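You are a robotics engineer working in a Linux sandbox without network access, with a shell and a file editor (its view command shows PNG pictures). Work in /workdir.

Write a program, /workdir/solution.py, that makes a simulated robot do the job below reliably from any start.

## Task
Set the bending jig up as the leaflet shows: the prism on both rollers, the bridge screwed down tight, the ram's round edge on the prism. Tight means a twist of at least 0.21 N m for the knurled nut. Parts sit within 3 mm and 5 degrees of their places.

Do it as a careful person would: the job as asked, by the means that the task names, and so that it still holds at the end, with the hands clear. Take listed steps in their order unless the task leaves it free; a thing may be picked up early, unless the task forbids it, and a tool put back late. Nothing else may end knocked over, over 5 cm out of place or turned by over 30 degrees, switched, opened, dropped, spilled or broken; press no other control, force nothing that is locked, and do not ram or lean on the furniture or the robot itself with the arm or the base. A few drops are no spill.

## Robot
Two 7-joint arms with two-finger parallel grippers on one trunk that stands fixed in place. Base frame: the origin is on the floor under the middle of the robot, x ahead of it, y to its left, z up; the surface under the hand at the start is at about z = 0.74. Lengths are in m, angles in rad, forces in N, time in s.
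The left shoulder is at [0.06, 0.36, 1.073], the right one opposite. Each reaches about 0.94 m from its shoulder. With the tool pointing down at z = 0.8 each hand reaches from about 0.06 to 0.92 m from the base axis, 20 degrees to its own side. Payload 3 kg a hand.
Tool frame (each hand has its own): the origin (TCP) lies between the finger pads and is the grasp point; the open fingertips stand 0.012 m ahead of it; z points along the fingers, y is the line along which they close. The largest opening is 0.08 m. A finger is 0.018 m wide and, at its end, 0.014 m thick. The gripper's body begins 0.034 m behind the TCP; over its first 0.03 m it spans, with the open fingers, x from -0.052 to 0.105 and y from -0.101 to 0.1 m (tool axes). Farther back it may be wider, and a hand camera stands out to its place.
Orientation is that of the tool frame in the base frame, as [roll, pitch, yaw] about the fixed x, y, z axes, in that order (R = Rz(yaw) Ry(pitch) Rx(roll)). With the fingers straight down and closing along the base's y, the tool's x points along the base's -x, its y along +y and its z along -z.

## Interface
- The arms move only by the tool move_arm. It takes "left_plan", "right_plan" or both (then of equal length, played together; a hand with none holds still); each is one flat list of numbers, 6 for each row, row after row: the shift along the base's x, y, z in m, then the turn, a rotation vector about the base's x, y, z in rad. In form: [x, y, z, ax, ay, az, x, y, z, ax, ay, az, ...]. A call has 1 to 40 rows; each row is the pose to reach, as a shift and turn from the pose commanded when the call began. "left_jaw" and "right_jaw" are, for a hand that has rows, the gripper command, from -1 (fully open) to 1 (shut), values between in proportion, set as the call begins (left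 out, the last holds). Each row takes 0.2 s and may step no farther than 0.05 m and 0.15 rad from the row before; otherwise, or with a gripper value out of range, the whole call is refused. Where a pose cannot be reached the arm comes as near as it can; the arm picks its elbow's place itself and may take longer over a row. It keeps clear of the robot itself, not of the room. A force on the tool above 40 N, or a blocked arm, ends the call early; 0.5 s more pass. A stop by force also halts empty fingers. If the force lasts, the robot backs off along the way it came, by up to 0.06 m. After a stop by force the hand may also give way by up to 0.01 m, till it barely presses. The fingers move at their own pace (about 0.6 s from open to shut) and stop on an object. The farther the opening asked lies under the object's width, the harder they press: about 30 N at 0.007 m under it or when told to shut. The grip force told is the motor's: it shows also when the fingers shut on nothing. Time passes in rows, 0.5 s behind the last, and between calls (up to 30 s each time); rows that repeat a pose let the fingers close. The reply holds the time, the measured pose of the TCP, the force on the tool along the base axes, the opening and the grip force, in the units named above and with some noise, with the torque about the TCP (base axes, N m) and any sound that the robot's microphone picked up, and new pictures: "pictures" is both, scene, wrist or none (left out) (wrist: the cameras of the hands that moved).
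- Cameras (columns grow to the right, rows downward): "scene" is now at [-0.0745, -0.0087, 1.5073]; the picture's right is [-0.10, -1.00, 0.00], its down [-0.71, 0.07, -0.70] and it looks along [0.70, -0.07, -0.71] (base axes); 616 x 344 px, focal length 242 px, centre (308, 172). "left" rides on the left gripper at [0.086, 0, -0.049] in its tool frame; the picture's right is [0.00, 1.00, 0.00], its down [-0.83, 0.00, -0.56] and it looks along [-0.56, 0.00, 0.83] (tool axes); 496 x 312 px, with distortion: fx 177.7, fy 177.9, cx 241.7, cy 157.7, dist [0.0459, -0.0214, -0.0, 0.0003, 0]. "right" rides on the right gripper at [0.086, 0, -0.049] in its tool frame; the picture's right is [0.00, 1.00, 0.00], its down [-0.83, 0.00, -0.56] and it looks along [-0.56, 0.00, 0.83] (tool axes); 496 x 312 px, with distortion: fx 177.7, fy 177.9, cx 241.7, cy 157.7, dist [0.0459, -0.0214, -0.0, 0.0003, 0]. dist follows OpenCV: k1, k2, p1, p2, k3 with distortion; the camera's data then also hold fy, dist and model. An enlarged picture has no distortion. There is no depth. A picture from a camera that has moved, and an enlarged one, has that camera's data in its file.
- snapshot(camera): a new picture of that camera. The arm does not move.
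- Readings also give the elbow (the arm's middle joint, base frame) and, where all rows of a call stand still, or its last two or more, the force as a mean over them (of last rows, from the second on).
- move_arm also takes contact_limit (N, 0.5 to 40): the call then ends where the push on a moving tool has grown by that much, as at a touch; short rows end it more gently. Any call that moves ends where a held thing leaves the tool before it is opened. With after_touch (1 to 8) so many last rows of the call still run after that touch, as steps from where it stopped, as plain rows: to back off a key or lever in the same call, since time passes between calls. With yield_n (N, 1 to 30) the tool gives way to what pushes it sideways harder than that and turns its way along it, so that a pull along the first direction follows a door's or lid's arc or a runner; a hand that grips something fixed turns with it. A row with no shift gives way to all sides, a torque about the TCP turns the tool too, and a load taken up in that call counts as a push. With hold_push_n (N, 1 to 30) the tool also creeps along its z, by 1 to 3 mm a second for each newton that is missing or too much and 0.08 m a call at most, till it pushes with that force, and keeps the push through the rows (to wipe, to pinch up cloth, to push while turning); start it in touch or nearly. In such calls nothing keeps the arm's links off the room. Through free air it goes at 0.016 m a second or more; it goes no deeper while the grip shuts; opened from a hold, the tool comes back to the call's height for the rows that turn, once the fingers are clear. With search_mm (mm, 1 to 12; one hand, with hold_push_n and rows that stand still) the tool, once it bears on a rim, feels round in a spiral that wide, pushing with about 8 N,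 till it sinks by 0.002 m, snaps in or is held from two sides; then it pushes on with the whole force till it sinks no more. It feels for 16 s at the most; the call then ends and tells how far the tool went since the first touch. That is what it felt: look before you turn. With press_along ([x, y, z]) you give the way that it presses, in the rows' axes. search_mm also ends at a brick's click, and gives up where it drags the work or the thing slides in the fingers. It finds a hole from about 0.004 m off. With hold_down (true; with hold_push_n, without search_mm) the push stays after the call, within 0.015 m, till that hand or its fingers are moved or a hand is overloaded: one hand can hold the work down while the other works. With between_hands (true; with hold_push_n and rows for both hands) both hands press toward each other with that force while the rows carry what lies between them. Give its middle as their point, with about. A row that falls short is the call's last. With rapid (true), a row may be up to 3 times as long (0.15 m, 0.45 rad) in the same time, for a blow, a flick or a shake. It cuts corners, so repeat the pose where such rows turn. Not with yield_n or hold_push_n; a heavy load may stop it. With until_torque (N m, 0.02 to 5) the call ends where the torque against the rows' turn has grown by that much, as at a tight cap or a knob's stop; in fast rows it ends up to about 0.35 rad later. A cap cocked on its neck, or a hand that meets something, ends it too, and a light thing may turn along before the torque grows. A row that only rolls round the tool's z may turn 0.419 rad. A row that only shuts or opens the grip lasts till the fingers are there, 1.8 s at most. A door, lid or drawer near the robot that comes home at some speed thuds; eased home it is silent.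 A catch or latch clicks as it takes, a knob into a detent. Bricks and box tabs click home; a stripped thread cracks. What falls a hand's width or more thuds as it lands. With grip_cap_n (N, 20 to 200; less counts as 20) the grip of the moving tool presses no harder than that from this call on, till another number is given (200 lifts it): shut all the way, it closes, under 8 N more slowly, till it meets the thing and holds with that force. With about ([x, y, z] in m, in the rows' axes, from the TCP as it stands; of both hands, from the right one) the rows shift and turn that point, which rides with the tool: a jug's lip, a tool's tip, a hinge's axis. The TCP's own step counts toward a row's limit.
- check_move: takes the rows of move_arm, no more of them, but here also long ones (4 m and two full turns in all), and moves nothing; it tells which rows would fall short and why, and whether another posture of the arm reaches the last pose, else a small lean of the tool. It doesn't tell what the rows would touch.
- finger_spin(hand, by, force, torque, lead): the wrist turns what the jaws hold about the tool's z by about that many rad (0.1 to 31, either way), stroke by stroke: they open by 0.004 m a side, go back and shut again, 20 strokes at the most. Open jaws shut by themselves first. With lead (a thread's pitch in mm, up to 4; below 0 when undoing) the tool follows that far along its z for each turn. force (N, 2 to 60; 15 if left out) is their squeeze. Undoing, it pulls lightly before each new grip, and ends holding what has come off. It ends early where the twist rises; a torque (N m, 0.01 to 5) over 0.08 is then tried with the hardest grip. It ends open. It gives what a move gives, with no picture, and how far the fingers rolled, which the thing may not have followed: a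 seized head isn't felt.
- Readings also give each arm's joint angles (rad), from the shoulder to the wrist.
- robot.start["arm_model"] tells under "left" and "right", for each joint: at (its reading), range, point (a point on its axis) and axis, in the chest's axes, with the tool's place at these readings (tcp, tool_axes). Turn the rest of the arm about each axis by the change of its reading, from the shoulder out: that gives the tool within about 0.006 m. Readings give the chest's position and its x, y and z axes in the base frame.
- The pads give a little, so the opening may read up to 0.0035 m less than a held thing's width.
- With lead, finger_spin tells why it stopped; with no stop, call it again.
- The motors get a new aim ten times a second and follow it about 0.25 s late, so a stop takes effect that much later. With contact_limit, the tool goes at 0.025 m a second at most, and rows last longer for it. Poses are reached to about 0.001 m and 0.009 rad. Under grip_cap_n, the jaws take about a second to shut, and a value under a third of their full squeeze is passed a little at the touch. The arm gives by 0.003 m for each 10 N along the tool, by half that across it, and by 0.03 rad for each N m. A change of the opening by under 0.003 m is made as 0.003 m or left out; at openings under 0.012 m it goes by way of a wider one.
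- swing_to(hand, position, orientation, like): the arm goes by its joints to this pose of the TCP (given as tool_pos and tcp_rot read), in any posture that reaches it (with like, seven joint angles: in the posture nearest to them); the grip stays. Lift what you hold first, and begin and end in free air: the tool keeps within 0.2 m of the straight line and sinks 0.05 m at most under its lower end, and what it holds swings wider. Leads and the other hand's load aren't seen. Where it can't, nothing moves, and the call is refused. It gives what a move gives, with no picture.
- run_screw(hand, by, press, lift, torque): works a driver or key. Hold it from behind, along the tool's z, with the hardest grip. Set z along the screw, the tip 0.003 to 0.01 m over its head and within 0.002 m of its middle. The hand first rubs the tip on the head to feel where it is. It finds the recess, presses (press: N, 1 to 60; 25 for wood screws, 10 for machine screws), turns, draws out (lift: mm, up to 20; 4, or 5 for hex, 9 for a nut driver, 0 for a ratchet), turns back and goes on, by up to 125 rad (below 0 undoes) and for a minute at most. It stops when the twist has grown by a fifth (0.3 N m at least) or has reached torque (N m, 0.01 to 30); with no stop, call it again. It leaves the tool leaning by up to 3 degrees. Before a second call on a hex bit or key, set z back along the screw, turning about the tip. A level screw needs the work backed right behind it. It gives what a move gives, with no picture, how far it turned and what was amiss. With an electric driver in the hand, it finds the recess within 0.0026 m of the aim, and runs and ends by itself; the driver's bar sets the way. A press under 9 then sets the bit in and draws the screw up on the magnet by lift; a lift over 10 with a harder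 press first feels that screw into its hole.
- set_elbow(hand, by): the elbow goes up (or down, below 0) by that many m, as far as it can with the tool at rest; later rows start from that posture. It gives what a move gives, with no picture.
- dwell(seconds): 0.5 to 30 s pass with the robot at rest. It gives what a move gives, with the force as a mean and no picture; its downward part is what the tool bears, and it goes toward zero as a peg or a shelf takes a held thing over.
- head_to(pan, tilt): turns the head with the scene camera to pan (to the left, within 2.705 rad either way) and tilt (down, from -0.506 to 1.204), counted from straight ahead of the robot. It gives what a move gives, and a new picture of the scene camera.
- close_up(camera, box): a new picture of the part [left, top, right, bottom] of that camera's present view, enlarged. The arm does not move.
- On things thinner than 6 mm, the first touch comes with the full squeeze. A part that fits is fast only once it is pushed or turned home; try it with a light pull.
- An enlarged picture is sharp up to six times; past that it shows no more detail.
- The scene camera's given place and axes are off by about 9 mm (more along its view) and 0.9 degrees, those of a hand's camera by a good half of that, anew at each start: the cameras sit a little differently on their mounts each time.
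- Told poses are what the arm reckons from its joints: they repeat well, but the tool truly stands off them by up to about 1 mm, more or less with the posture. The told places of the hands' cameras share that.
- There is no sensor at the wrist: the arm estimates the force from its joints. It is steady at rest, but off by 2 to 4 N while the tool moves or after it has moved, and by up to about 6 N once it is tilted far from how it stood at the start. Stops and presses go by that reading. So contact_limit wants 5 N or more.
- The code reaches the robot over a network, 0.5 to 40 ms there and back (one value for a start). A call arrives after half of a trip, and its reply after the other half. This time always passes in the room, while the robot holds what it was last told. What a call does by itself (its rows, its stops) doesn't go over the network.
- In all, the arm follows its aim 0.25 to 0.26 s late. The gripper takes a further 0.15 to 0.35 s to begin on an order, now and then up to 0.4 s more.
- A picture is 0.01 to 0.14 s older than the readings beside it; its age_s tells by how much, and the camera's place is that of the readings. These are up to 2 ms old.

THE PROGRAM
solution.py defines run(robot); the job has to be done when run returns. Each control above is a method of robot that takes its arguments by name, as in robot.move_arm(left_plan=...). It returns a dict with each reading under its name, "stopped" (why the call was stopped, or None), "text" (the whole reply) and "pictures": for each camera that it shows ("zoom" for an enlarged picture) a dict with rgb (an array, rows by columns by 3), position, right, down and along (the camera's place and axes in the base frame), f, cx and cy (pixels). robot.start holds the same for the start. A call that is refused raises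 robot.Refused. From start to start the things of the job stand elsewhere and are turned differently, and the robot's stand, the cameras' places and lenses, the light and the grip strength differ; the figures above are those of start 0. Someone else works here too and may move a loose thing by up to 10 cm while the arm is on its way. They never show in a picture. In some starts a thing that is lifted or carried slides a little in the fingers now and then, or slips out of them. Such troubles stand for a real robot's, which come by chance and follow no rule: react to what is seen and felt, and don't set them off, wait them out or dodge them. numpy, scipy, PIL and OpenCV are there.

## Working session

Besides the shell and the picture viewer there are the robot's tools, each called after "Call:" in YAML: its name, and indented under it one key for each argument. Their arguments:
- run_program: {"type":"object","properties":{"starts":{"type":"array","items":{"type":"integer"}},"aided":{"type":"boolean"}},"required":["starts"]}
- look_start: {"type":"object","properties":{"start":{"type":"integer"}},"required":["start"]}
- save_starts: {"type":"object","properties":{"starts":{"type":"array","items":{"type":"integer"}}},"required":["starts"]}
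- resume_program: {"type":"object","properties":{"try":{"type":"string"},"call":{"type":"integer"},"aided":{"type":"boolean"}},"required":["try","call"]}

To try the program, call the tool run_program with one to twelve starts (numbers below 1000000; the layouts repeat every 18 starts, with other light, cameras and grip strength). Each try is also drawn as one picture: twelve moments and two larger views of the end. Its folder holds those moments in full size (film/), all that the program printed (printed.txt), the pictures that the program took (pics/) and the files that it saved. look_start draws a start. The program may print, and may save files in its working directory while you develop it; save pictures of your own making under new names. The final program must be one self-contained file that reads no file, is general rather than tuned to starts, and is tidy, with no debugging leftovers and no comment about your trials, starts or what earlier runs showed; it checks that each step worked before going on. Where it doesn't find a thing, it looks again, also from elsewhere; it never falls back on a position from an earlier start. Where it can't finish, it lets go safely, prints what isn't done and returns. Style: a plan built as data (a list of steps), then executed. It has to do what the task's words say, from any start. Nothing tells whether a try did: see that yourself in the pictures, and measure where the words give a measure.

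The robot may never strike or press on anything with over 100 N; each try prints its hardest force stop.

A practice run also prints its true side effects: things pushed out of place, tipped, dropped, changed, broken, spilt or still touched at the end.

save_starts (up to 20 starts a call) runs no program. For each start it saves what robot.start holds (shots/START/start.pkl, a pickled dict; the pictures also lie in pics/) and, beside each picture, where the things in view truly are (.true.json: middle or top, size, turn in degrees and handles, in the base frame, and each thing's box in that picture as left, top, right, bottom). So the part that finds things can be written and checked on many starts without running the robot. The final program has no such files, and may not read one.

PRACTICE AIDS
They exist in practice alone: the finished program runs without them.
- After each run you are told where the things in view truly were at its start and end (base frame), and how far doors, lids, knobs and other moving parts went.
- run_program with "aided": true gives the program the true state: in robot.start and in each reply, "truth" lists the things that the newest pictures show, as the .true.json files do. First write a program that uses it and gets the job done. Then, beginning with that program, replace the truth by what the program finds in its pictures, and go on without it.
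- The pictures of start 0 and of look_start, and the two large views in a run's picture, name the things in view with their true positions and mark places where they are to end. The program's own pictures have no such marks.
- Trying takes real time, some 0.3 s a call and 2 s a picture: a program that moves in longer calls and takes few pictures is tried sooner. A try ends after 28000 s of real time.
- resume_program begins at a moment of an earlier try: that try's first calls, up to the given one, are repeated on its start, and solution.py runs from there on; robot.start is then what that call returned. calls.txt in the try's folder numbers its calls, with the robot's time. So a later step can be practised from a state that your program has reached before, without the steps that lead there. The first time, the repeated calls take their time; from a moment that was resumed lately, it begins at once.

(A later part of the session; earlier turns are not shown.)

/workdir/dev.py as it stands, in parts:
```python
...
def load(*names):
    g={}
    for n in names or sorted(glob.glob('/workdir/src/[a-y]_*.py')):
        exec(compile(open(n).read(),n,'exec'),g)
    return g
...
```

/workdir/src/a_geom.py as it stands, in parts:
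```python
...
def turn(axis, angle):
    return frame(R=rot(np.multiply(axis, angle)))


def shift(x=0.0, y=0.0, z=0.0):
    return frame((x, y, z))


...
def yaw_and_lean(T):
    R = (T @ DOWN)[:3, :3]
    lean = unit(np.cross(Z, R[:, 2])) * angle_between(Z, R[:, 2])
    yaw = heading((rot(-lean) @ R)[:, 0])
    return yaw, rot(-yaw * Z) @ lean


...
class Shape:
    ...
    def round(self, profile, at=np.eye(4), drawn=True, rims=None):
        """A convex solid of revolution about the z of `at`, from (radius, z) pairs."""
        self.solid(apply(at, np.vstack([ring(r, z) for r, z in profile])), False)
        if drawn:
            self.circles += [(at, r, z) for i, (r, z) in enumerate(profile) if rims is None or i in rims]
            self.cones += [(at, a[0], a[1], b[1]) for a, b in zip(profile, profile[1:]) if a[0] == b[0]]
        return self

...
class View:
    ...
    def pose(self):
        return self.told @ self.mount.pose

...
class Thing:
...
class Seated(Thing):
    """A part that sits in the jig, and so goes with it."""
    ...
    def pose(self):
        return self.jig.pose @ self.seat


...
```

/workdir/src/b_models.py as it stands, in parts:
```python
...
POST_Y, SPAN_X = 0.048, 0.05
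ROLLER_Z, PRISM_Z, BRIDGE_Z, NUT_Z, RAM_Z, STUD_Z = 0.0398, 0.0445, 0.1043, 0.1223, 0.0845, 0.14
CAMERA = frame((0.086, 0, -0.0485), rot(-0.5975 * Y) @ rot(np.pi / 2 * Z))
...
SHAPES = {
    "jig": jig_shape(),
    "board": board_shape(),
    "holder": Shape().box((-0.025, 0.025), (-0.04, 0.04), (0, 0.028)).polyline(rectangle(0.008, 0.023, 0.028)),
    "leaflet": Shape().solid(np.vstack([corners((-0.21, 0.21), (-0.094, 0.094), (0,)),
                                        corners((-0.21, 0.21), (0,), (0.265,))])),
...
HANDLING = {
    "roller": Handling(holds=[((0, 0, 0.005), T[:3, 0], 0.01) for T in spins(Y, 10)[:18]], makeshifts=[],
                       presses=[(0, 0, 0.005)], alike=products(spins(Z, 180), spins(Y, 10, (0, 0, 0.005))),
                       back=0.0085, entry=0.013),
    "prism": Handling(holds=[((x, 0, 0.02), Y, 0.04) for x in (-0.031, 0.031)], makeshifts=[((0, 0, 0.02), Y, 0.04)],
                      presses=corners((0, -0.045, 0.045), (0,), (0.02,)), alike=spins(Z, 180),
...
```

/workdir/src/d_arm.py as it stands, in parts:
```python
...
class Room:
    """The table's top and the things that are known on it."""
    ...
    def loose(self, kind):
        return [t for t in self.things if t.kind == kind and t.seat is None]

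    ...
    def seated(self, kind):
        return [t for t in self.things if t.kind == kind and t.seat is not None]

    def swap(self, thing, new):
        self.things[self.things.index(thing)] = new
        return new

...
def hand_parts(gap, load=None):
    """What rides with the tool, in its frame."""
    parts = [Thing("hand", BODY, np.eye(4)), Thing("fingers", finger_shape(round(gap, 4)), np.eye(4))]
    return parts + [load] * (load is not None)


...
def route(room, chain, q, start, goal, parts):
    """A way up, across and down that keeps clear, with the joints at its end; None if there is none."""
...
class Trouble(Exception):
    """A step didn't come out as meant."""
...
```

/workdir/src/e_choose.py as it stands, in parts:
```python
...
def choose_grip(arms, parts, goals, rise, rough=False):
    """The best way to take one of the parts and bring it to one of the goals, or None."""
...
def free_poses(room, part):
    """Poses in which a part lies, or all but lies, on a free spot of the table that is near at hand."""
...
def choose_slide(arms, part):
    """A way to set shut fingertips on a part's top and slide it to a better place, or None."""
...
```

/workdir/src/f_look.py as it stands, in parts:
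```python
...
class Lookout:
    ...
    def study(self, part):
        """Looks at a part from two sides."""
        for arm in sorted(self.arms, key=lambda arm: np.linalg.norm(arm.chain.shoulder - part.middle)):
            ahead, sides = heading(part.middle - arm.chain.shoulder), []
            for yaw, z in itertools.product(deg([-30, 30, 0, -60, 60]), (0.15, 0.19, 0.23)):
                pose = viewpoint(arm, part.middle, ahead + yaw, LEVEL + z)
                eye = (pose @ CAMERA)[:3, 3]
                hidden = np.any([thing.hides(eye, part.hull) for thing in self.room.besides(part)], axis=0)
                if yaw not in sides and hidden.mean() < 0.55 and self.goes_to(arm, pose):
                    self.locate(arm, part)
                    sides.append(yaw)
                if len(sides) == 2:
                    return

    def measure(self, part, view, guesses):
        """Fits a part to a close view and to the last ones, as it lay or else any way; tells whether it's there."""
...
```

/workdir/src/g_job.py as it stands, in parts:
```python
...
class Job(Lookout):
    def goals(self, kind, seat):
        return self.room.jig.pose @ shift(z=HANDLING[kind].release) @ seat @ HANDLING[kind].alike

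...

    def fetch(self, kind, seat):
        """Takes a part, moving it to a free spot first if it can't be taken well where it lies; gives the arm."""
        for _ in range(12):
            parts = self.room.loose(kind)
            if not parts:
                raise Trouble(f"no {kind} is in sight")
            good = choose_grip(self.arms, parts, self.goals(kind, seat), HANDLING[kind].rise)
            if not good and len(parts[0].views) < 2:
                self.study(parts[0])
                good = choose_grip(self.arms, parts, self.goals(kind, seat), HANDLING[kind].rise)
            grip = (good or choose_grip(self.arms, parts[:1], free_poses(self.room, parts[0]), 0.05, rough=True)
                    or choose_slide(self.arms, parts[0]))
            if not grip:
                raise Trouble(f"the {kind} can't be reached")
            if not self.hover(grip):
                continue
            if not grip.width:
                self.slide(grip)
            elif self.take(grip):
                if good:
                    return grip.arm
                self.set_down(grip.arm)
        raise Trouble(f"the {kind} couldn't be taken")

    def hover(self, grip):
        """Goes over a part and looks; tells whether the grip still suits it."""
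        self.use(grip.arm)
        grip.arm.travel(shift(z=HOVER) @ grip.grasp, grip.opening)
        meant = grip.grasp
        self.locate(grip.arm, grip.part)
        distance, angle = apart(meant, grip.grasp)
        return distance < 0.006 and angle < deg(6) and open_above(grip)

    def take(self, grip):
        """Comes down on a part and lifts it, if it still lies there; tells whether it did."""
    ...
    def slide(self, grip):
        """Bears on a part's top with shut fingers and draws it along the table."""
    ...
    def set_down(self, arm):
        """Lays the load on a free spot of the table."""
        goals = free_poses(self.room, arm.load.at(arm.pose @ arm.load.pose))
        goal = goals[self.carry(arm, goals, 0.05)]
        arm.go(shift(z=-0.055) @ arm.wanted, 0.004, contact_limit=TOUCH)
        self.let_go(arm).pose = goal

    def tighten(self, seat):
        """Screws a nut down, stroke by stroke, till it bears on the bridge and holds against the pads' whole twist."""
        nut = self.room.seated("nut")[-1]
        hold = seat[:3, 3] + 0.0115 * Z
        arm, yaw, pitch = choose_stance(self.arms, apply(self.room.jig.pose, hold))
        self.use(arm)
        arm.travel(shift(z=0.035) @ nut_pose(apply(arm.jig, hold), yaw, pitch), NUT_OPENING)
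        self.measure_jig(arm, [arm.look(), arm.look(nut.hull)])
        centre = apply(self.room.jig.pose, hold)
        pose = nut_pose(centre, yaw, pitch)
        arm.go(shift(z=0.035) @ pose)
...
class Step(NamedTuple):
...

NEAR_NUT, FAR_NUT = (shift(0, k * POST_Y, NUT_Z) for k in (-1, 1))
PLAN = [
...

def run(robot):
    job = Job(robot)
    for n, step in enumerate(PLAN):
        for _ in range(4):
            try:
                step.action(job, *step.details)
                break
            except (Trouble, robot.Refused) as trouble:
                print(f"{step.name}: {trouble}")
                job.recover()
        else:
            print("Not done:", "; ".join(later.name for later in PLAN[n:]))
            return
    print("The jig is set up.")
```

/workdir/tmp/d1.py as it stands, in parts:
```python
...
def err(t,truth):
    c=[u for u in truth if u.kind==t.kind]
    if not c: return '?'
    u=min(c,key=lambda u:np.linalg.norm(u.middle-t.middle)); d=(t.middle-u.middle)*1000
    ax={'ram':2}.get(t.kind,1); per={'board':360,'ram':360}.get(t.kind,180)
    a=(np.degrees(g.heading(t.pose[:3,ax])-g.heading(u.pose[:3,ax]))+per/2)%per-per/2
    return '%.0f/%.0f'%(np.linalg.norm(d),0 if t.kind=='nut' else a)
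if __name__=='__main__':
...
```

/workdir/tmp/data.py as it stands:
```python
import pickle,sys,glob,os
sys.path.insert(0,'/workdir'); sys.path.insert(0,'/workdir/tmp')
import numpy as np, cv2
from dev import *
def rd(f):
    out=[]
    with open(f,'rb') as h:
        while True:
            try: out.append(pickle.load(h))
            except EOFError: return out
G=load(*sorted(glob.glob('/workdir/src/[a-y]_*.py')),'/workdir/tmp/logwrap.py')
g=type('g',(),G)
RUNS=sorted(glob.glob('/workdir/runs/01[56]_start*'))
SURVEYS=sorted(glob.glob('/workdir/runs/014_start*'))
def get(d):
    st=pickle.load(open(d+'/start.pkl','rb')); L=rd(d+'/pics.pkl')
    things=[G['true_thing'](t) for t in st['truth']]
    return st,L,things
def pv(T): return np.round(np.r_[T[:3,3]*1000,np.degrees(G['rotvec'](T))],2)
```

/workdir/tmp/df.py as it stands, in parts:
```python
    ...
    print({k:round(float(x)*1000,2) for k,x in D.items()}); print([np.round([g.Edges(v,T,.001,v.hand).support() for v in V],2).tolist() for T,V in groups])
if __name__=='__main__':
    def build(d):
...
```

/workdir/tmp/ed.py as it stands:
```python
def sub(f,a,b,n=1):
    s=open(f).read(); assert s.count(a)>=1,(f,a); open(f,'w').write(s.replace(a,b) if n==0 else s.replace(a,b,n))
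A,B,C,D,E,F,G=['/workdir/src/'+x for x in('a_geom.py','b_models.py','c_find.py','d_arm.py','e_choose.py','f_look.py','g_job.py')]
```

```bash
cd /workdir/tmp; python3 - <<'EOF'
from ed import *
s=open(G).read(); i=s.index("    def fetch(self"); j=s.index("    def hover(self")
s=s[:i]+'''    def grip_for(self, parts, seat):
        kind = parts[0].kind
        return choose_grip(self.arms, parts, self.goals(kind, seat), HANDLING[kind].rise)

    def make_room(self, seats):
        """Moves out the parts that will be hard to take where they lie, once the jig is partly built."""
        room = self.room
        for n, (kind, seat) in enumerate(seats):
            for _ in range(10):
                things, gone = room.things, {earlier for earlier, _ in seats[:n]} - {kind}
                room.things = [t for t in things if t.kind not in gone] + [Seated(k, room.jig, s) for k, s in seats[:n]]
                awkward = [part for part in room.loose(kind) if not self.grip_for([part], seat)]
                room.things = things
                if not awkward or not self.bring_out(awkward[0]):
                    break

    def bring_out(self, part):
        """Makes one move to get a part to where it's easier to take: a closer look, a lift or a slide."""
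        if not part.views and self.study(part):
            return True
        grip = choose_grip(self.arms, [part], free_poses(self.room, part), 0.05, rough=True)
        grip = grip or choose_slide(self.arms, part)
        if grip and self.hover(grip):
            if not grip.width:
                self.slide(grip)
            elif self.take(grip):
                self.set_down(grip.arm)
        return bool(grip)

    def fetch(self, kind, seat):
        """Takes a part in a grip that can put it on its seat; gives the arm that holds it."""
        for _ in range(14):
            parts = self.room.loose(kind)
            if not parts:
                raise Trouble(f"no {kind} is in sight")
            grip = self.grip_for(parts, seat)
            if grip and self.hover(grip) and self.take(grip):
                return grip.arm
            if not grip and not any(self.bring_out(part) for part in parts):
                break
        raise Trouble(f"the {kind} can't be taken where it lies")

'''+s[j:]
i=s.index("NEAR_NUT, FAR_NUT"); j=s.index("def run(")
s=s[:i]+'''SEATS = {
    "right roller": ("roller", shift(SPAN_X, 0, ROLLER_Z)),
    "left roller": ("roller", shift(-SPAN_X, 0, ROLLER_Z)),
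    "prism": ("prism", shift(z=PRISM_Z)),
    "bridge": ("bridge", shift(z=BRIDGE_Z)),
    "far nut": ("nut", shift(0, POST_Y, NUT_Z)),
    "near nut": ("nut", shift(0, -POST_Y, NUT_Z)),
    "ram": ("ram", shift(z=RAM_Z)),
}
PLAN = [
    Step("find the things", Job.find_things),
    Step("bring the parts within reach", Job.make_room, (list(SEATS.values()),)),
    Step("lay the right roller in its saddle", Job.put, SEATS["right roller"]),
    Step("lay the left roller in its saddle", Job.put, SEATS["left roller"]),
    Step("lay the prism on the rollers", Job.put, SEATS["prism"]),
    Step("set the bridge on the posts", Job.put, SEATS["bridge"]),
    Step("set a nut on the far post", Job.put, SEATS["far nut"]),
    Step("screw the far nut tight", Job.tighten, SEATS["far nut"]),
    Step("set a nut on the near post", Job.put, SEATS["near nut"]),
    Step("screw the near nut tight", Job.tighten, SEATS["near nut"]),
    Step("stand the ram on the prism", Job.put, SEATS["ram"]),
    Step("take the hands clear", Job.clear_away),
]


'''+s[j:]
s=s.replace("def tighten(self, seat):","def tighten(self, kind, seat):").replace('self.room.seated("nut")[-1]','self.room.seated(kind)[-1]')
open(G,'w').write(s)
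sub(B,"0.0398, 0.0445","0.0348, 0.0445")
sub(F,'''                if len(sides) == 2:
                    return
''','''                if len(sides) == 2:
                    return True
        return bool(part.views)
''')
sub(F,'"""Looks at a part from two sides."""','"""Looks at a part from two sides; tells whether a hand got to see it."""')
EOF
grep -n ROLLER_Z ../src/*.py; cat > p1.py <<'EOF'
from data import *
import time
W=pickle.load(open('/workdir/tmp/worlds.pkl','rb'))
def mkjob(n):
    st,T,area=W[n]; job=g.Job(type('R',(),dict(start=st))); room=job.room; room.things=[g.Thing(k,g.SHAPES[k],p) for k,p in T]; room.jig=room.things[0]; room.area=area
    if room.jig.pose[0,1]<0: room.jig.pose=room.jig.pose@g.turn(g.Z,np.pi)
    for a in job.arms:
        way=g.route(g.Room(),a.chain,a.q,a.pose,a.rest,g.hand_parts(.08)); a.q=way[1]; a.reading=a.aim=a.rest
    return job
def world(n): j=mkjob(n); return j.room,j.arms
def desc(T):
    y,l=g.yaw_and_lean(T); return '%.0f/%.0f'%(np.degrees(y),np.degrees(np.linalg.norm(l)))
def dry(job,full):
    room,arms=job.room,job.arms; out=[]
    def bring_out(p):
        c=g.choose_grip(arms,[p],g.free_poses(room,p),0.05,True) or g.choose_slide(arms,p)
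        if c: out.append('%s %s %s %s>%s %s'%('RELAY' if c.width else 'SLIDE',p.kind,c.arm.hand[0],desc(c.grasp),desc(c.goal@c.pose),np.round((c.pose if c.width else c.goal-p.pose)[:3,3]*1000))); p.pose=c.goal
        else: out.append('STUCK %s %s'%(p.kind,np.round(p.middle,3)))
        return bool(c)
    job.bring_out=bring_out; job.make_room(list(g.SEATS.values())); out.append('::')
    for kind,seat in g.SEATS.values():
        for _ in range(3):
            c=job.grip_for(room.loose(kind),seat)
            if c or not bring_out(room.loose(kind)[0]): break
        p=c.part if c else room.loose(kind)[0]
        if full or not c: out.append(kind[:3]+(' %s %s>%s'%(c.arm.hand[0],desc(c.grasp),desc(c.goal@c.pose)) if c else ' NONE'))
        room.swap(p,g.Seated(kind,room.jig,seat))
    return ' | '.join(out)
if __name__=='__main__':
  for n in [int(a) for a in sys.argv[1:]] or range(18):
    t0=time.time(); print(n,dry(mkjob(n),len(sys.argv)>1),'%.0fs'%(time.time()-t0),flush=True)
EOF
OMP_NUM_THREADS=1 python3 p1.py
```

```text
../src/b_models.py:7:ROLLER_Z, PRISM_Z, BRIDGE_Z, NUT_Z, RAM_Z, STUD_Z = 0.0348, 0.0445, 0.1043, 0.1223, 0.0845, 0.14
../src/g_job.py:275:    "right roller": ("roller", shift(SPAN_X, 0, ROLLER_Z)),
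../src/g_job.py:276:    "left roller": ("roller", shift(-SPAN_X, 0, ROLLER_Z)),
0 :: 5s
1 :: 4s
2 :: 5s
3 :: 6s
4 SLIDE ram r 45/5>45/5 [-20. -35.   0.] | RELAY ram r -75/0>15/1 [-7.  0. 26.] | :: 8s
5 SLIDE bridge r 15/25>15/25 [-45. -78.   0.] | :: 39s
6 :: 5s
7 RELAY ram r 60/0>90/1 [-7.  0. 26.] | :: 5s
8 :: 4s
9 :: 4s
10 :: 4s
11 RELAY prism l -67/9>-45/9 [ 1.  1. 28.] | :: 5s
12 SLIDE ram r 30/35>30/35 [-113. -113.    0.] | :: 6s
13 SLIDE bridge r 15/0>15/0 [   0. -180.    0.] | :: 8s
14 RELAY bridge r 88/9>15/9 [-2. -1. 20.] | :: 4s
15 SLIDE nut r 15/10>15/10 [  49. -184.    0.] | :: 6s
16 :: 4s
17 :: 4s
```

```bash
cd /workdir && ls -la . src tmp | head -100 && wc -l src/*.py && cat dev.sh build.sh && cat tmp/odd.sh
```

```text
.:
total 144
drwxr-xr-x  8 agent agent  4096 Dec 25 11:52 .
drwxr-xr-x 22 root  root   4096 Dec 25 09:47 ..
-rw-r--r--  1 agent agent  2551 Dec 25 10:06 base_dev.py
-rw-r--r--  1 agent agent    76 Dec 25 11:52 build.sh
-rw-r--r--  1 agent agent  2504 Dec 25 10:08 dev.py
-rw-r--r--  1 agent agent   107 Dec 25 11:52 dev.sh
-rw-r--r--  1 agent agent    51 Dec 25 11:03 exp.sh
-rw-r--r--  1 agent agent   588 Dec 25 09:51 mont.py
drwxr-xr-x  2 agent agent  4096 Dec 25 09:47 pics
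drwxr-xr-x 50 agent agent  4096 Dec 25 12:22 runs
drwxr-xr-x 20 agent agent  4096 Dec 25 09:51 shots
-rw-r--r--  1 agent agent 82156 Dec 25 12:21 solution.py
drwxr-xr-x  2 agent agent  4096 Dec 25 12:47 src
drwxr-xr-x  3 agent agent  4096 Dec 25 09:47 start0
drwxr-xr-x  2 agent agent  4096 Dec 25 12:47 tmp

src:
total 104
drwxr-xr-x 2 agent agent  4096 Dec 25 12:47 .
drwxr-xr-x 8 agent agent  4096 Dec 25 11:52 ..
-rw-r--r-- 1 agent agent 17696 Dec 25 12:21 a_geom.py
-rw-r--r-- 1 agent agent  7356 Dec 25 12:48 b_models.py
-rw-r--r-- 1 agent agent 10346 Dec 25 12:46 c_find.py
-rw-r--r-- 1 agent agent 14010 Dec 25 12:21 d_arm.py
-rw-r--r-- 1 agent agent  9816 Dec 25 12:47 e_choose.py
-rw-r--r-- 1 agent agent  9810 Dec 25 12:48 f_look.py
-rw-r--r-- 1 agent agent 14404 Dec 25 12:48 g_job.py

tmp:
total 41824
drwxr-xr-x 2 agent agent     4096 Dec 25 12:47 .
drwxr-xr-x 8 agent agent     4096 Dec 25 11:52 ..
-rw-r--r-- 1 agent agent      244 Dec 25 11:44 a.out
-rw-r--r-- 1 agent agent     1355 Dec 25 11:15 c1.py
-rw-r--r-- 1 agent agent     2927 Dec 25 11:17 c2.py
-rw-r--r-- 1 agent agent  2819914 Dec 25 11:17 col.pkl
-rw-r--r-- 1 agent agent     2179 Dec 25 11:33 d1.out
-rw-r--r-- 1 agent agent     1549 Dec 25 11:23 d1.py
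-rw-r--r-- 1 agent agent      716 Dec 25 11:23 d2.py
-rw-r--r-- 1 agent agent     1527 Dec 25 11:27 d3.py
-rw-r--r-- 1 agent agent      634 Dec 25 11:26 d4.py
-rw-r--r-- 1 agent agent     1544 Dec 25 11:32 d5.py
-rw-r--r-- 1 agent agent      571 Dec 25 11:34 d6.py
-rw-r--r-- 1 agent agent      739 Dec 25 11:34 d7.py
-rw-r--r-- 1 agent agent      724 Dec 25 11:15 data.py
-rw-r--r-- 1 agent agent     3335 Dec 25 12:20 df.py
-rw-r--r-- 1 agent agent     2028 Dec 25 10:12 e1.py
-rw-r--r-- 1 agent agent     2158 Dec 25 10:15 e2.py
-rw-r--r-- 1 agent agent     4166 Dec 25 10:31 e3.py
-rw-r--r-- 1 agent agent     1127 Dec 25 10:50 e4.py
-rw-r--r-- 1 agent agent     1664 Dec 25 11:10 e5.py
-rw-r--r-- 1 agent agent      264 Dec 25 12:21 ed.py
-rw-r--r-- 1 agent agent     2715 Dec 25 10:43 exp_base.py
-rw-r--r-- 1 agent agent     2822 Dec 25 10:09 fing.py
-rw-r--r-- 1 agent agent     2978 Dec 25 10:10 fing2.py
-rw-r--r-- 1 agent agent  7303010 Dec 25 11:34 ims.pkl
-rw-r--r-- 1 agent agent     4075 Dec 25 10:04 jigfit.py
-rw-r--r-- 1 agent agent      829 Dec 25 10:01 kin.py
-rw-r--r-- 1 agent agent      594 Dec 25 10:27 kin2.py
-rw-r--r-- 1 agent agent      997 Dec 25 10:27 kin3.py
-rw-r--r-- 1 agent agent      820 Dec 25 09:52 lay.py
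-rw-r--r-- 1 agent agent     1592 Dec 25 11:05 logwrap.py
-rw-r--r-- 1 agent agent  1610025 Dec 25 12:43 m.png
-rw-r--r-- 1 agent agent      491 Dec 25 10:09 m0.pkl
-rw-r--r-- 1 agent agent  2552389 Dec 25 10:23 m2.png
-rw-r--r-- 1 agent agent    12571 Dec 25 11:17 mounts.pkl
-rw-r--r-- 1 agent agent      278 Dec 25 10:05 mr0.pkl
-rw-r--r-- 1 agent agent      421 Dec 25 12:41 odd.sh
-rw-r--r-- 1 agent agent     1807 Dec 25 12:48 p1.py
-rw-r--r-- 1 agent agent     3593 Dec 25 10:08 parts.py
-rw-r--r-- 1 agent agent      651 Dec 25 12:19 pv.py
-rw-r--r-- 1 agent agent     1997 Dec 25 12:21 rp.py
-rw-r--r-- 1 agent agent    30912 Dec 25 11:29 setup.pkl
-rw-r--r-- 1 agent agent      457 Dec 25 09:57 show.py
-rw-r--r-- 1 agent agent      222 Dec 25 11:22 si.py
-rw-r--r-- 1 agent agent      525 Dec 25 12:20 t1.py
-rw-r--r-- 1 agent agent      595 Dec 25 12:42 t2.py
-rw-r--r-- 1 agent agent      556 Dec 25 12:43 t3.py
-rw-r--r-- 1 agent agent     2261 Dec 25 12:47 t4.py
-rw-r--r-- 1 agent agent     3997 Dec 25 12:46 trace.py
-rw-r--r-- 1 agent agent     1807 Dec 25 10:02 tri.py
-rw-r--r-- 1 agent agent      604 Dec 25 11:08 v1.py
-rw-r--r-- 1 agent agent      292 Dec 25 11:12 v2.py
-rw-r--r-- 1 agent agent     1376 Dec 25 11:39 w1.py
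-rw-r--r-- 1 agent agent 28279911 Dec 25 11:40 worlds.pkl
  442 src/a_geom.py
  148 src/b_models.py
  187 src/c_find.py
  294 src/d_arm.py
  185 src/e_choose.py
  189 src/f_look.py
  312 src/g_job.py
 1757 total
cd /workdir; cat src/[a-y]_*.py tmp/logwrap.py tmp/trace.py $1 > solution.py; python3 -c "import solution"
cd /workdir; cat src/[a-y]_*.py > solution.py; python3 -c "import solution"
# odd.sh RUNPREFIX : the irregular lines of traced runs
for d in /workdir/runs/$1*; do echo "#### $(basename $d) $(tail -1 $d/printed.txt | cut -c1-100) $(grep -E '^ *[0-9]+ +[0-9]+ ' $d/printed.txt | tail -1 | cut -c1-10)"; grep -nE "^[a-zA-Z]|(hover|take|inspect|measure) False|NONE|rough|relax|HEARD|move False \{\}|cpu|Error|contact_limit': (15|20)" $d/printed.txt | grep -v "jig is set up" | cut -c1-${2:-170}; done
```

```bash
cd /workdir && cat src/g_job.py
```

```text
# ---------------------------------------------------------------- doing the job

TOUCH = 8.0


def sweep(arm, q, start, centre, way):
    """Poses of the open hand round a nut, as far as the arm can turn it one way."""
    poses, hand = [], hand_parts(NUT_OPENING)
    for angle in way * np.arange(0.135, 5.0, 0.135):
        pose = frame(centre) @ turn(Z, angle) @ frame(-centre) @ start
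        last, q = q, arm.room.follow(arm.chain, q, [pose])
        if q is None or arm.chain.span(pose) > LONGEST or arm.room.clearance(pose, hand, most=0.002) < 0.001:
            break
        if arm.chain.slack(q)[6] < min(0.3, arm.chain.slack(last)[6]):
            break
        poses.append(pose)
    return poses


def nut_pose(centre, yaw, pitch):
    return tool_pose(centre, yaw, -pitch * Y) @ shift(z=-HANDLING["nut"].back)


def choose_stance(arms, centre):
    """The arm, and the turn and pitch of its hand, for long strokes on a nut."""
    options = []
    for arm, pitch in itertools.product(arms, deg([0, 5, 10, 15, 20])):
        yaws = deg(np.arange(-180, 180, 30))
        costs = awkwardness(arm, np.array([nut_pose(centre, yaw, pitch) for yaw in yaws]))
        for k in np.argsort(costs)[:3]:
            pose = nut_pose(centre, yaws[k], pitch)
            q = arrives(arm, arm.q, arm.pose, pose, 0.035, hand_parts(NUT_OPENING)) if np.isfinite(costs[k]) else None
            if q is not None:
                rows = sum(len(sweep(arm, q, pose, centre, way)) for way in (-1, 1))
                parked = apart(arm.pose, arm.rest)[0] < 0.02
                options += [(costs[k] + 400 / rows + 10 * parked, arm, yaws[k], pitch)] if rows > 5 else []
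                break
    if not options:
        raise Trouble("no hand has room to turn the nut")
    return min(options, key=lambda option: option[0])[1:]


NUT_OPENING = 0.038


class Job(Lookout):
    def goals(self, kind, seat):
        return self.room.jig.pose @ shift(z=HANDLING[kind].release) @ seat @ HANDLING[kind].alike

    def put(self, kind, seat):
        """Takes a part from where it lies and puts it on its seat in the jig."""
        arm = self.fetch(kind, seat)
        self.insert(arm, seat)
        part = self.let_go(arm, seat)
        if not self.inspect(arm, part):
            self.room.swap(part, part.at(part.pose))
            raise Trouble(f"the {kind} doesn't sit right")

    def grip_for(self, parts, seat):
        kind = parts[0].kind
        return choose_grip(self.arms, parts, self.goals(kind, seat), HANDLING[kind].rise)

    def make_room(self, seats):
        """Moves out the parts that will be hard to take where they lie, once the jig is partly built."""
        room = self.room
        for n, (kind, seat) in enumerate(seats):
            for _ in range(10):
                things, gone = room.things, {earlier for earlier, _ in seats[:n]} - {kind}
                room.things = [t for t in things if t.kind not in gone] + [Seated(k, room.jig, s) for k, s in seats[:n]]
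                awkward = [part for part in room.loose(kind) if not self.grip_for([part], seat)]
                room.things = things
                if not awkward or not self.bring_out(awkward[0]):
                    break

    def bring_out(self, part):
        """Makes one move to get a part to where it's easier to take: a closer look, a lift or a slide."""
        if not part.views and self.study(part):
            return True
        grip = choose_grip(self.arms, [part], free_poses(self.room, part), 0.05, rough=True)
        grip = grip or choose_slide(self.arms, part)
        if grip and self.hover(grip):
            if not grip.width:
                self.slide(grip)
            elif self.take(grip):
                self.set_down(grip.arm)
        return bool(grip)

    def fetch(self, kind, seat):
        """Takes a part in a grip that can put it on its seat; gives the arm that holds it."""
        for _ in range(14):
            parts = self.room.loose(kind)
            if not parts:
                raise Trouble(f"no {kind} is in sight")
            grip = self.grip_for(parts, seat)
            if grip and self.hover(grip) and self.take(grip):
                return grip.arm
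            if not grip and not any(self.bring_out(part) for part in parts):
                break
        raise Trouble(f"the {kind} can't be taken where it lies")

    def hover(self, grip):
        """Goes over a part and looks; tells whether the grip still suits it."""
        self.use(grip.arm)
        grip.arm.travel(shift(z=HOVER) @ grip.grasp, grip.opening)
        meant = grip.grasp
        self.locate(grip.arm, grip.part)
        distance, angle = apart(meant, grip.grasp)
        return distance < 0.006 and angle < deg(6) and open_above(grip)

    def take(self, grip):
        """Comes down on a part and lifts it, if it still lies there; tells whether it did."""
        arm, part = grip.arm, grip.part
        arm.go(shift(z=HOVER) @ grip.grasp)
        arm.go(grip.grasp, 0.005, contact_limit=TOUCH)
        meant, view = grip.grasp, arm.look(part.hull)
        there = self.measure(part, view, [part]) and apart(meant, grip.grasp)[0] < 0.004
        if not there or apart(view.tool, grip.grasp)[0] > 0.0045:
            arm.go(shift(z=HOVER) @ meant, 0.015)
            return False
        arm.go(raised(grip.grasp, view.tool[2, 3] + 0.001 * bool(arm.stop)), 0.002, view.tool, contact_limit=TOUCH)
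        arm.jaws(0)
        if not -0.0045 < arm.gap - grip.width < 0.003:
            arm.jaws(grip.opening)
            arm.go(shift(z=HOVER) @ meant, 0.015)
            return False
        self.room.things.remove(part)
        arm.load, arm.width = part.at(inv(grip.pose)), grip.width
        if not arm.go(shift(z=HOVER) @ meant, 0.01):
            raise Trouble(f"the {part.kind} didn't come up ({arm.stop})")
        self.measure_load(arm, arm.look(apply(arm.pose, arm.load.hull)))
        return True

    def slide(self, grip):
        """Bears on a part's top with shut fingers and draws it along the table."""
        arm, part = grip.arm, grip.part
        way = frame((grip.goal - part.pose)[:3, 3] * (1, 1, 0))
        arm.go(shift(z=HOVER) @ grip.grasp)
        arm.go(shift(z=-0.008) @ grip.grasp, 0.004, contact_limit=TOUCH)
        if arm.stop and apart(arm.pose, grip.grasp)[0] < 0.008:
            arm.go(way @ arm.wanted, 0.005, hold_push_n=12, press_along=[0, 0, -1])
            part.pose, part.views = frame((arm.pose - grip.grasp)[:3, 3] * (1, 1, 0)) @ part.pose, []
        arm.go(shift(z=HOVER) @ frame(arm.pose[:3, 3], grip.grasp[:3, :3]), 0.01)
        self.locate(arm, part)

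    def carry(self, arm, goals, rise):
        """Brings the load over the best of the goals; gives that goal's number."""
        for _, k in placings(arm, arm.load, arm.width, goals, least=-0.002):
            end = goals[k] @ inv(arm.load.pose)
            if arrives(arm, arm.q, arm.pose, end, rise, hand_parts(arm.gap, arm.load)) is not None:
                arm.travel(shift(z=rise) @ end)
                return k
        raise Trouble(f"the {arm.load.kind} can't be put down the way it lies in the hand")

    def aim(self, arm, seat):
        """Sets the load just over its seat, by the camera; gives the tool's pose for the seat."""
        handling = HANDLING[arm.load.kind]
        k, whole = self.carry(arm, self.goals(arm.load.kind, seat), handling.rise), arm.look()
        for _ in range(5):
            goal = self.goals(arm.load.kind, seat)[k]
            view = arm.look(np.vstack([apply(arm.pose, arm.load.hull), arm.load.at(goal).hull]))
            self.measure_load(arm, view)
            self.measure_jig(arm, [view, whole])
            end = self.goals(arm.load.kind, seat)[k] @ inv(arm.load.pose)
            over = shift(z=handling.entry - handling.release) @ end
            distance, angle = apart(view.tool, over)
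            if angle > deg(8) or np.linalg.norm((view.tool - over)[:2, 3]) > 0.008:
                arm.go(shift(z=0.02) @ arm.pose, 0.01)
                k, whole = self.carry(arm, self.goals(arm.load.kind, seat), handling.rise), arm.look()
                continue
            if not arm.go(over, 0.004, view.tool, contact_limit=TOUCH):
                arm.go(shift(z=0.012) @ arm.pose)
            elif distance < 0.001 and angle < deg(1):
                return end
        raise Trouble(f"the {arm.load.kind} doesn't come to rest over its seat")

    def insert(self, arm, seat):
        """Lowers the load till it bears on its seat."""
        handling = HANDLING[arm.load.kind]
        for offset in ((0, 0), (1, 0), (-1, 0), (0, 1), (0, -1)):
            end = self.aim(arm, seat)
            over = shift(*0.001 * np.array(offset)) @ arm.wanted
            arm.go(over)
            arm.go(shift(z=handling.release - handling.entry - handling.press) @ over, 0.002, contact_limit=TOUCH)
            if not arm.holds:
                raise Trouble(f"the {arm.load.kind} left the hand")
            if arm.pose[2, 3] - end[2, 3] < 0.003:
                return
            arm.go(shift(z=0.012) @ over, 0.005)
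        raise Trouble(f"the {arm.load.kind} doesn't go in")

    def let_go(self, arm, seat=None):
        """Opens the hand and lifts it clear; gives the part, which is known to lie there now."""
        part, arm.load = arm.load.at(arm.pose @ arm.load.pose), None
        if seat is not None:
            part = Seated(part.kind, self.room.jig, shift(z=HANDLING[part.kind].rest) @ seat)
        self.room.things.append(part)
        arm.move([arm.pose], arm.width + 0.008)
        arm.jaws(arm.width + 0.008)
        if not arm.go(shift(z=0.05) @ arm.wanted, 0.005, contact_limit=15):
            raise Trouble(f"the {arm.hand} hand didn't come clear of the {part.kind}")
        return part

    def set_down(self, arm):
        """Lays the load on a free spot of the table."""
        goals = free_poses(self.room, arm.load.at(arm.pose @ arm.load.pose))
        goal = goals[self.carry(arm, goals, 0.05)]
        arm.go(shift(z=-0.055) @ arm.wanted, 0.004, contact_limit=TOUCH)
        self.let_go(arm).pose = goal

    def tighten(self, kind, seat):
        """Screws a nut down, stroke by stroke, till it bears on the bridge and holds against the pads' whole twist."""
        nut = self.room.seated(kind)[-1]
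        hold = seat[:3, 3] + 0.0115 * Z
        arm, yaw, pitch = choose_stance(self.arms, apply(self.room.jig.pose, hold))
        self.use(arm)
        arm.travel(shift(z=0.035) @ nut_pose(apply(arm.jig, hold), yaw, pitch), NUT_OPENING)
        self.measure_jig(arm, [arm.look(), arm.look(nut.hull)])
        centre = apply(self.room.jig.pose, hold)
        pose = nut_pose(centre, yaw, pitch)
        arm.go(shift(z=0.035) @ pose)
        if not arm.go(pose, 0.005, contact_limit=TOUCH):
            raise Trouble("the hand didn't come down round the nut")
        turned, stops, stride = 0.0, 0, 1 if pitch else 3
        while turned < 70 and stops < 3:
            back = sweep(arm, arm.q, pose, centre, 1)
            arm.move([pose] + back[::-stride][::-1])
            pose = ([pose] + back)[-1]
            stroke = sweep(arm, arm.q, pose, centre, -1)
            arm.jaws(0)
            if not stroke or abs(arm.gap - 0.027) > 0.004:
                raise Trouble("the nut isn't between the pads")
            free = arm.move(stroke[::-1 if stops else -stride][::-1], until_torque=0.25)
            k = int(np.argmin([apart(arm.pose, T)[1] for T in stroke]))
            turned += 0.135 * (k + 1)
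            stops = 0 if free else stops + 1 if k < 6 or not stops else 1
            if not free:
                k = min(k + 9, len(stroke) - 1)
                arm.move(stroke[max(k - 9, 0):k + 1])
            pose = stroke[k]
            arm.move([pose], NUT_OPENING)
            arm.jaws(NUT_OPENING)
        arm.go(shift(z=0.04) @ pose, 0.005, contact_limit=15)
        loose, nut.seat = nut.seat, seat
        if stops < 3 or not self.inspect(arm, nut):
            nut.seat = loose
            raise Trouble("the nut isn't down tight")

    def clear_away(self):
        self.use(None)

    def recover(self):
        """Empties the hands, and finds the loose things anew."""
        for arm in self.arms:
            if arm.load and arm.holds:
                arm.go(shift(z=0.03) @ arm.pose, 0.005, contact_limit=20)
                self.set_down(arm)
            arm.load = None
            if arm.gap < 0.03:
                arm.jaws(arm.gap + 0.01)
            if arm.pose[2, 3] < LEVEL + 0.2:
                arm.go(raised(arm.pose, LEVEL + 0.2), 0.01, contact_limit=15)
        if all(arm.jig is not None for arm in self.arms):
            self.survey(list(COUNTS)[2:])


class Step(NamedTuple):
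    name: str
    action: object
    details: tuple = ()


SEATS = {
    "right roller": ("roller", shift(SPAN_X, 0, ROLLER_Z)),
    "left roller": ("roller", shift(-SPAN_X, 0, ROLLER_Z)),
    "prism": ("prism", shift(z=PRISM_Z)),
    "bridge": ("bridge", shift(z=BRIDGE_Z)),
    "far nut": ("nut", shift(0, POST_Y, NUT_Z)),
    "near nut": ("nut", shift(0, -POST_Y, NUT_Z)),
    "ram": ("ram", shift(z=RAM_Z)),
}
PLAN = [
    Step("find the things", Job.find_things),
    Step("bring the parts within reach", Job.make_room, (list(SEATS.values()),)),
    Step("lay the right roller in its saddle", Job.put, SEATS["right roller"]),
    Step("lay the left roller in its saddle", Job.put, SEATS["left roller"]),
    Step("lay the prism on the rollers", Job.put, SEATS["prism"]),
    Step("set the bridge on the posts", Job.put, SEATS["bridge"]),
    Step("set a nut on the far post", Job.put, SEATS["far nut"]),
    Step("screw the far nut tight", Job.tighten, SEATS["far nut"]),
    Step("set a nut on the near post", Job.put, SEATS["near nut"]),
    Step("screw the near nut tight", Job.tighten, SEATS["near nut"]),
    Step("stand the ram on the prism", Job.put, SEATS["ram"]),
    Step("take the hands clear", Job.clear_away),
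]


def run(robot):
    job = Job(robot)
    for n, step in enumerate(PLAN):
        for _ in range(4):
            try:
                step.action(job, *step.details)
                break
            except (Trouble, robot.Refused) as trouble:
                print(f"{step.name}: {trouble}")
                job.recover()
        else:
            print("Not done:", "; ".join(later.name for later in PLAN[n:]))
            return
    print("The jig is set up.")
```

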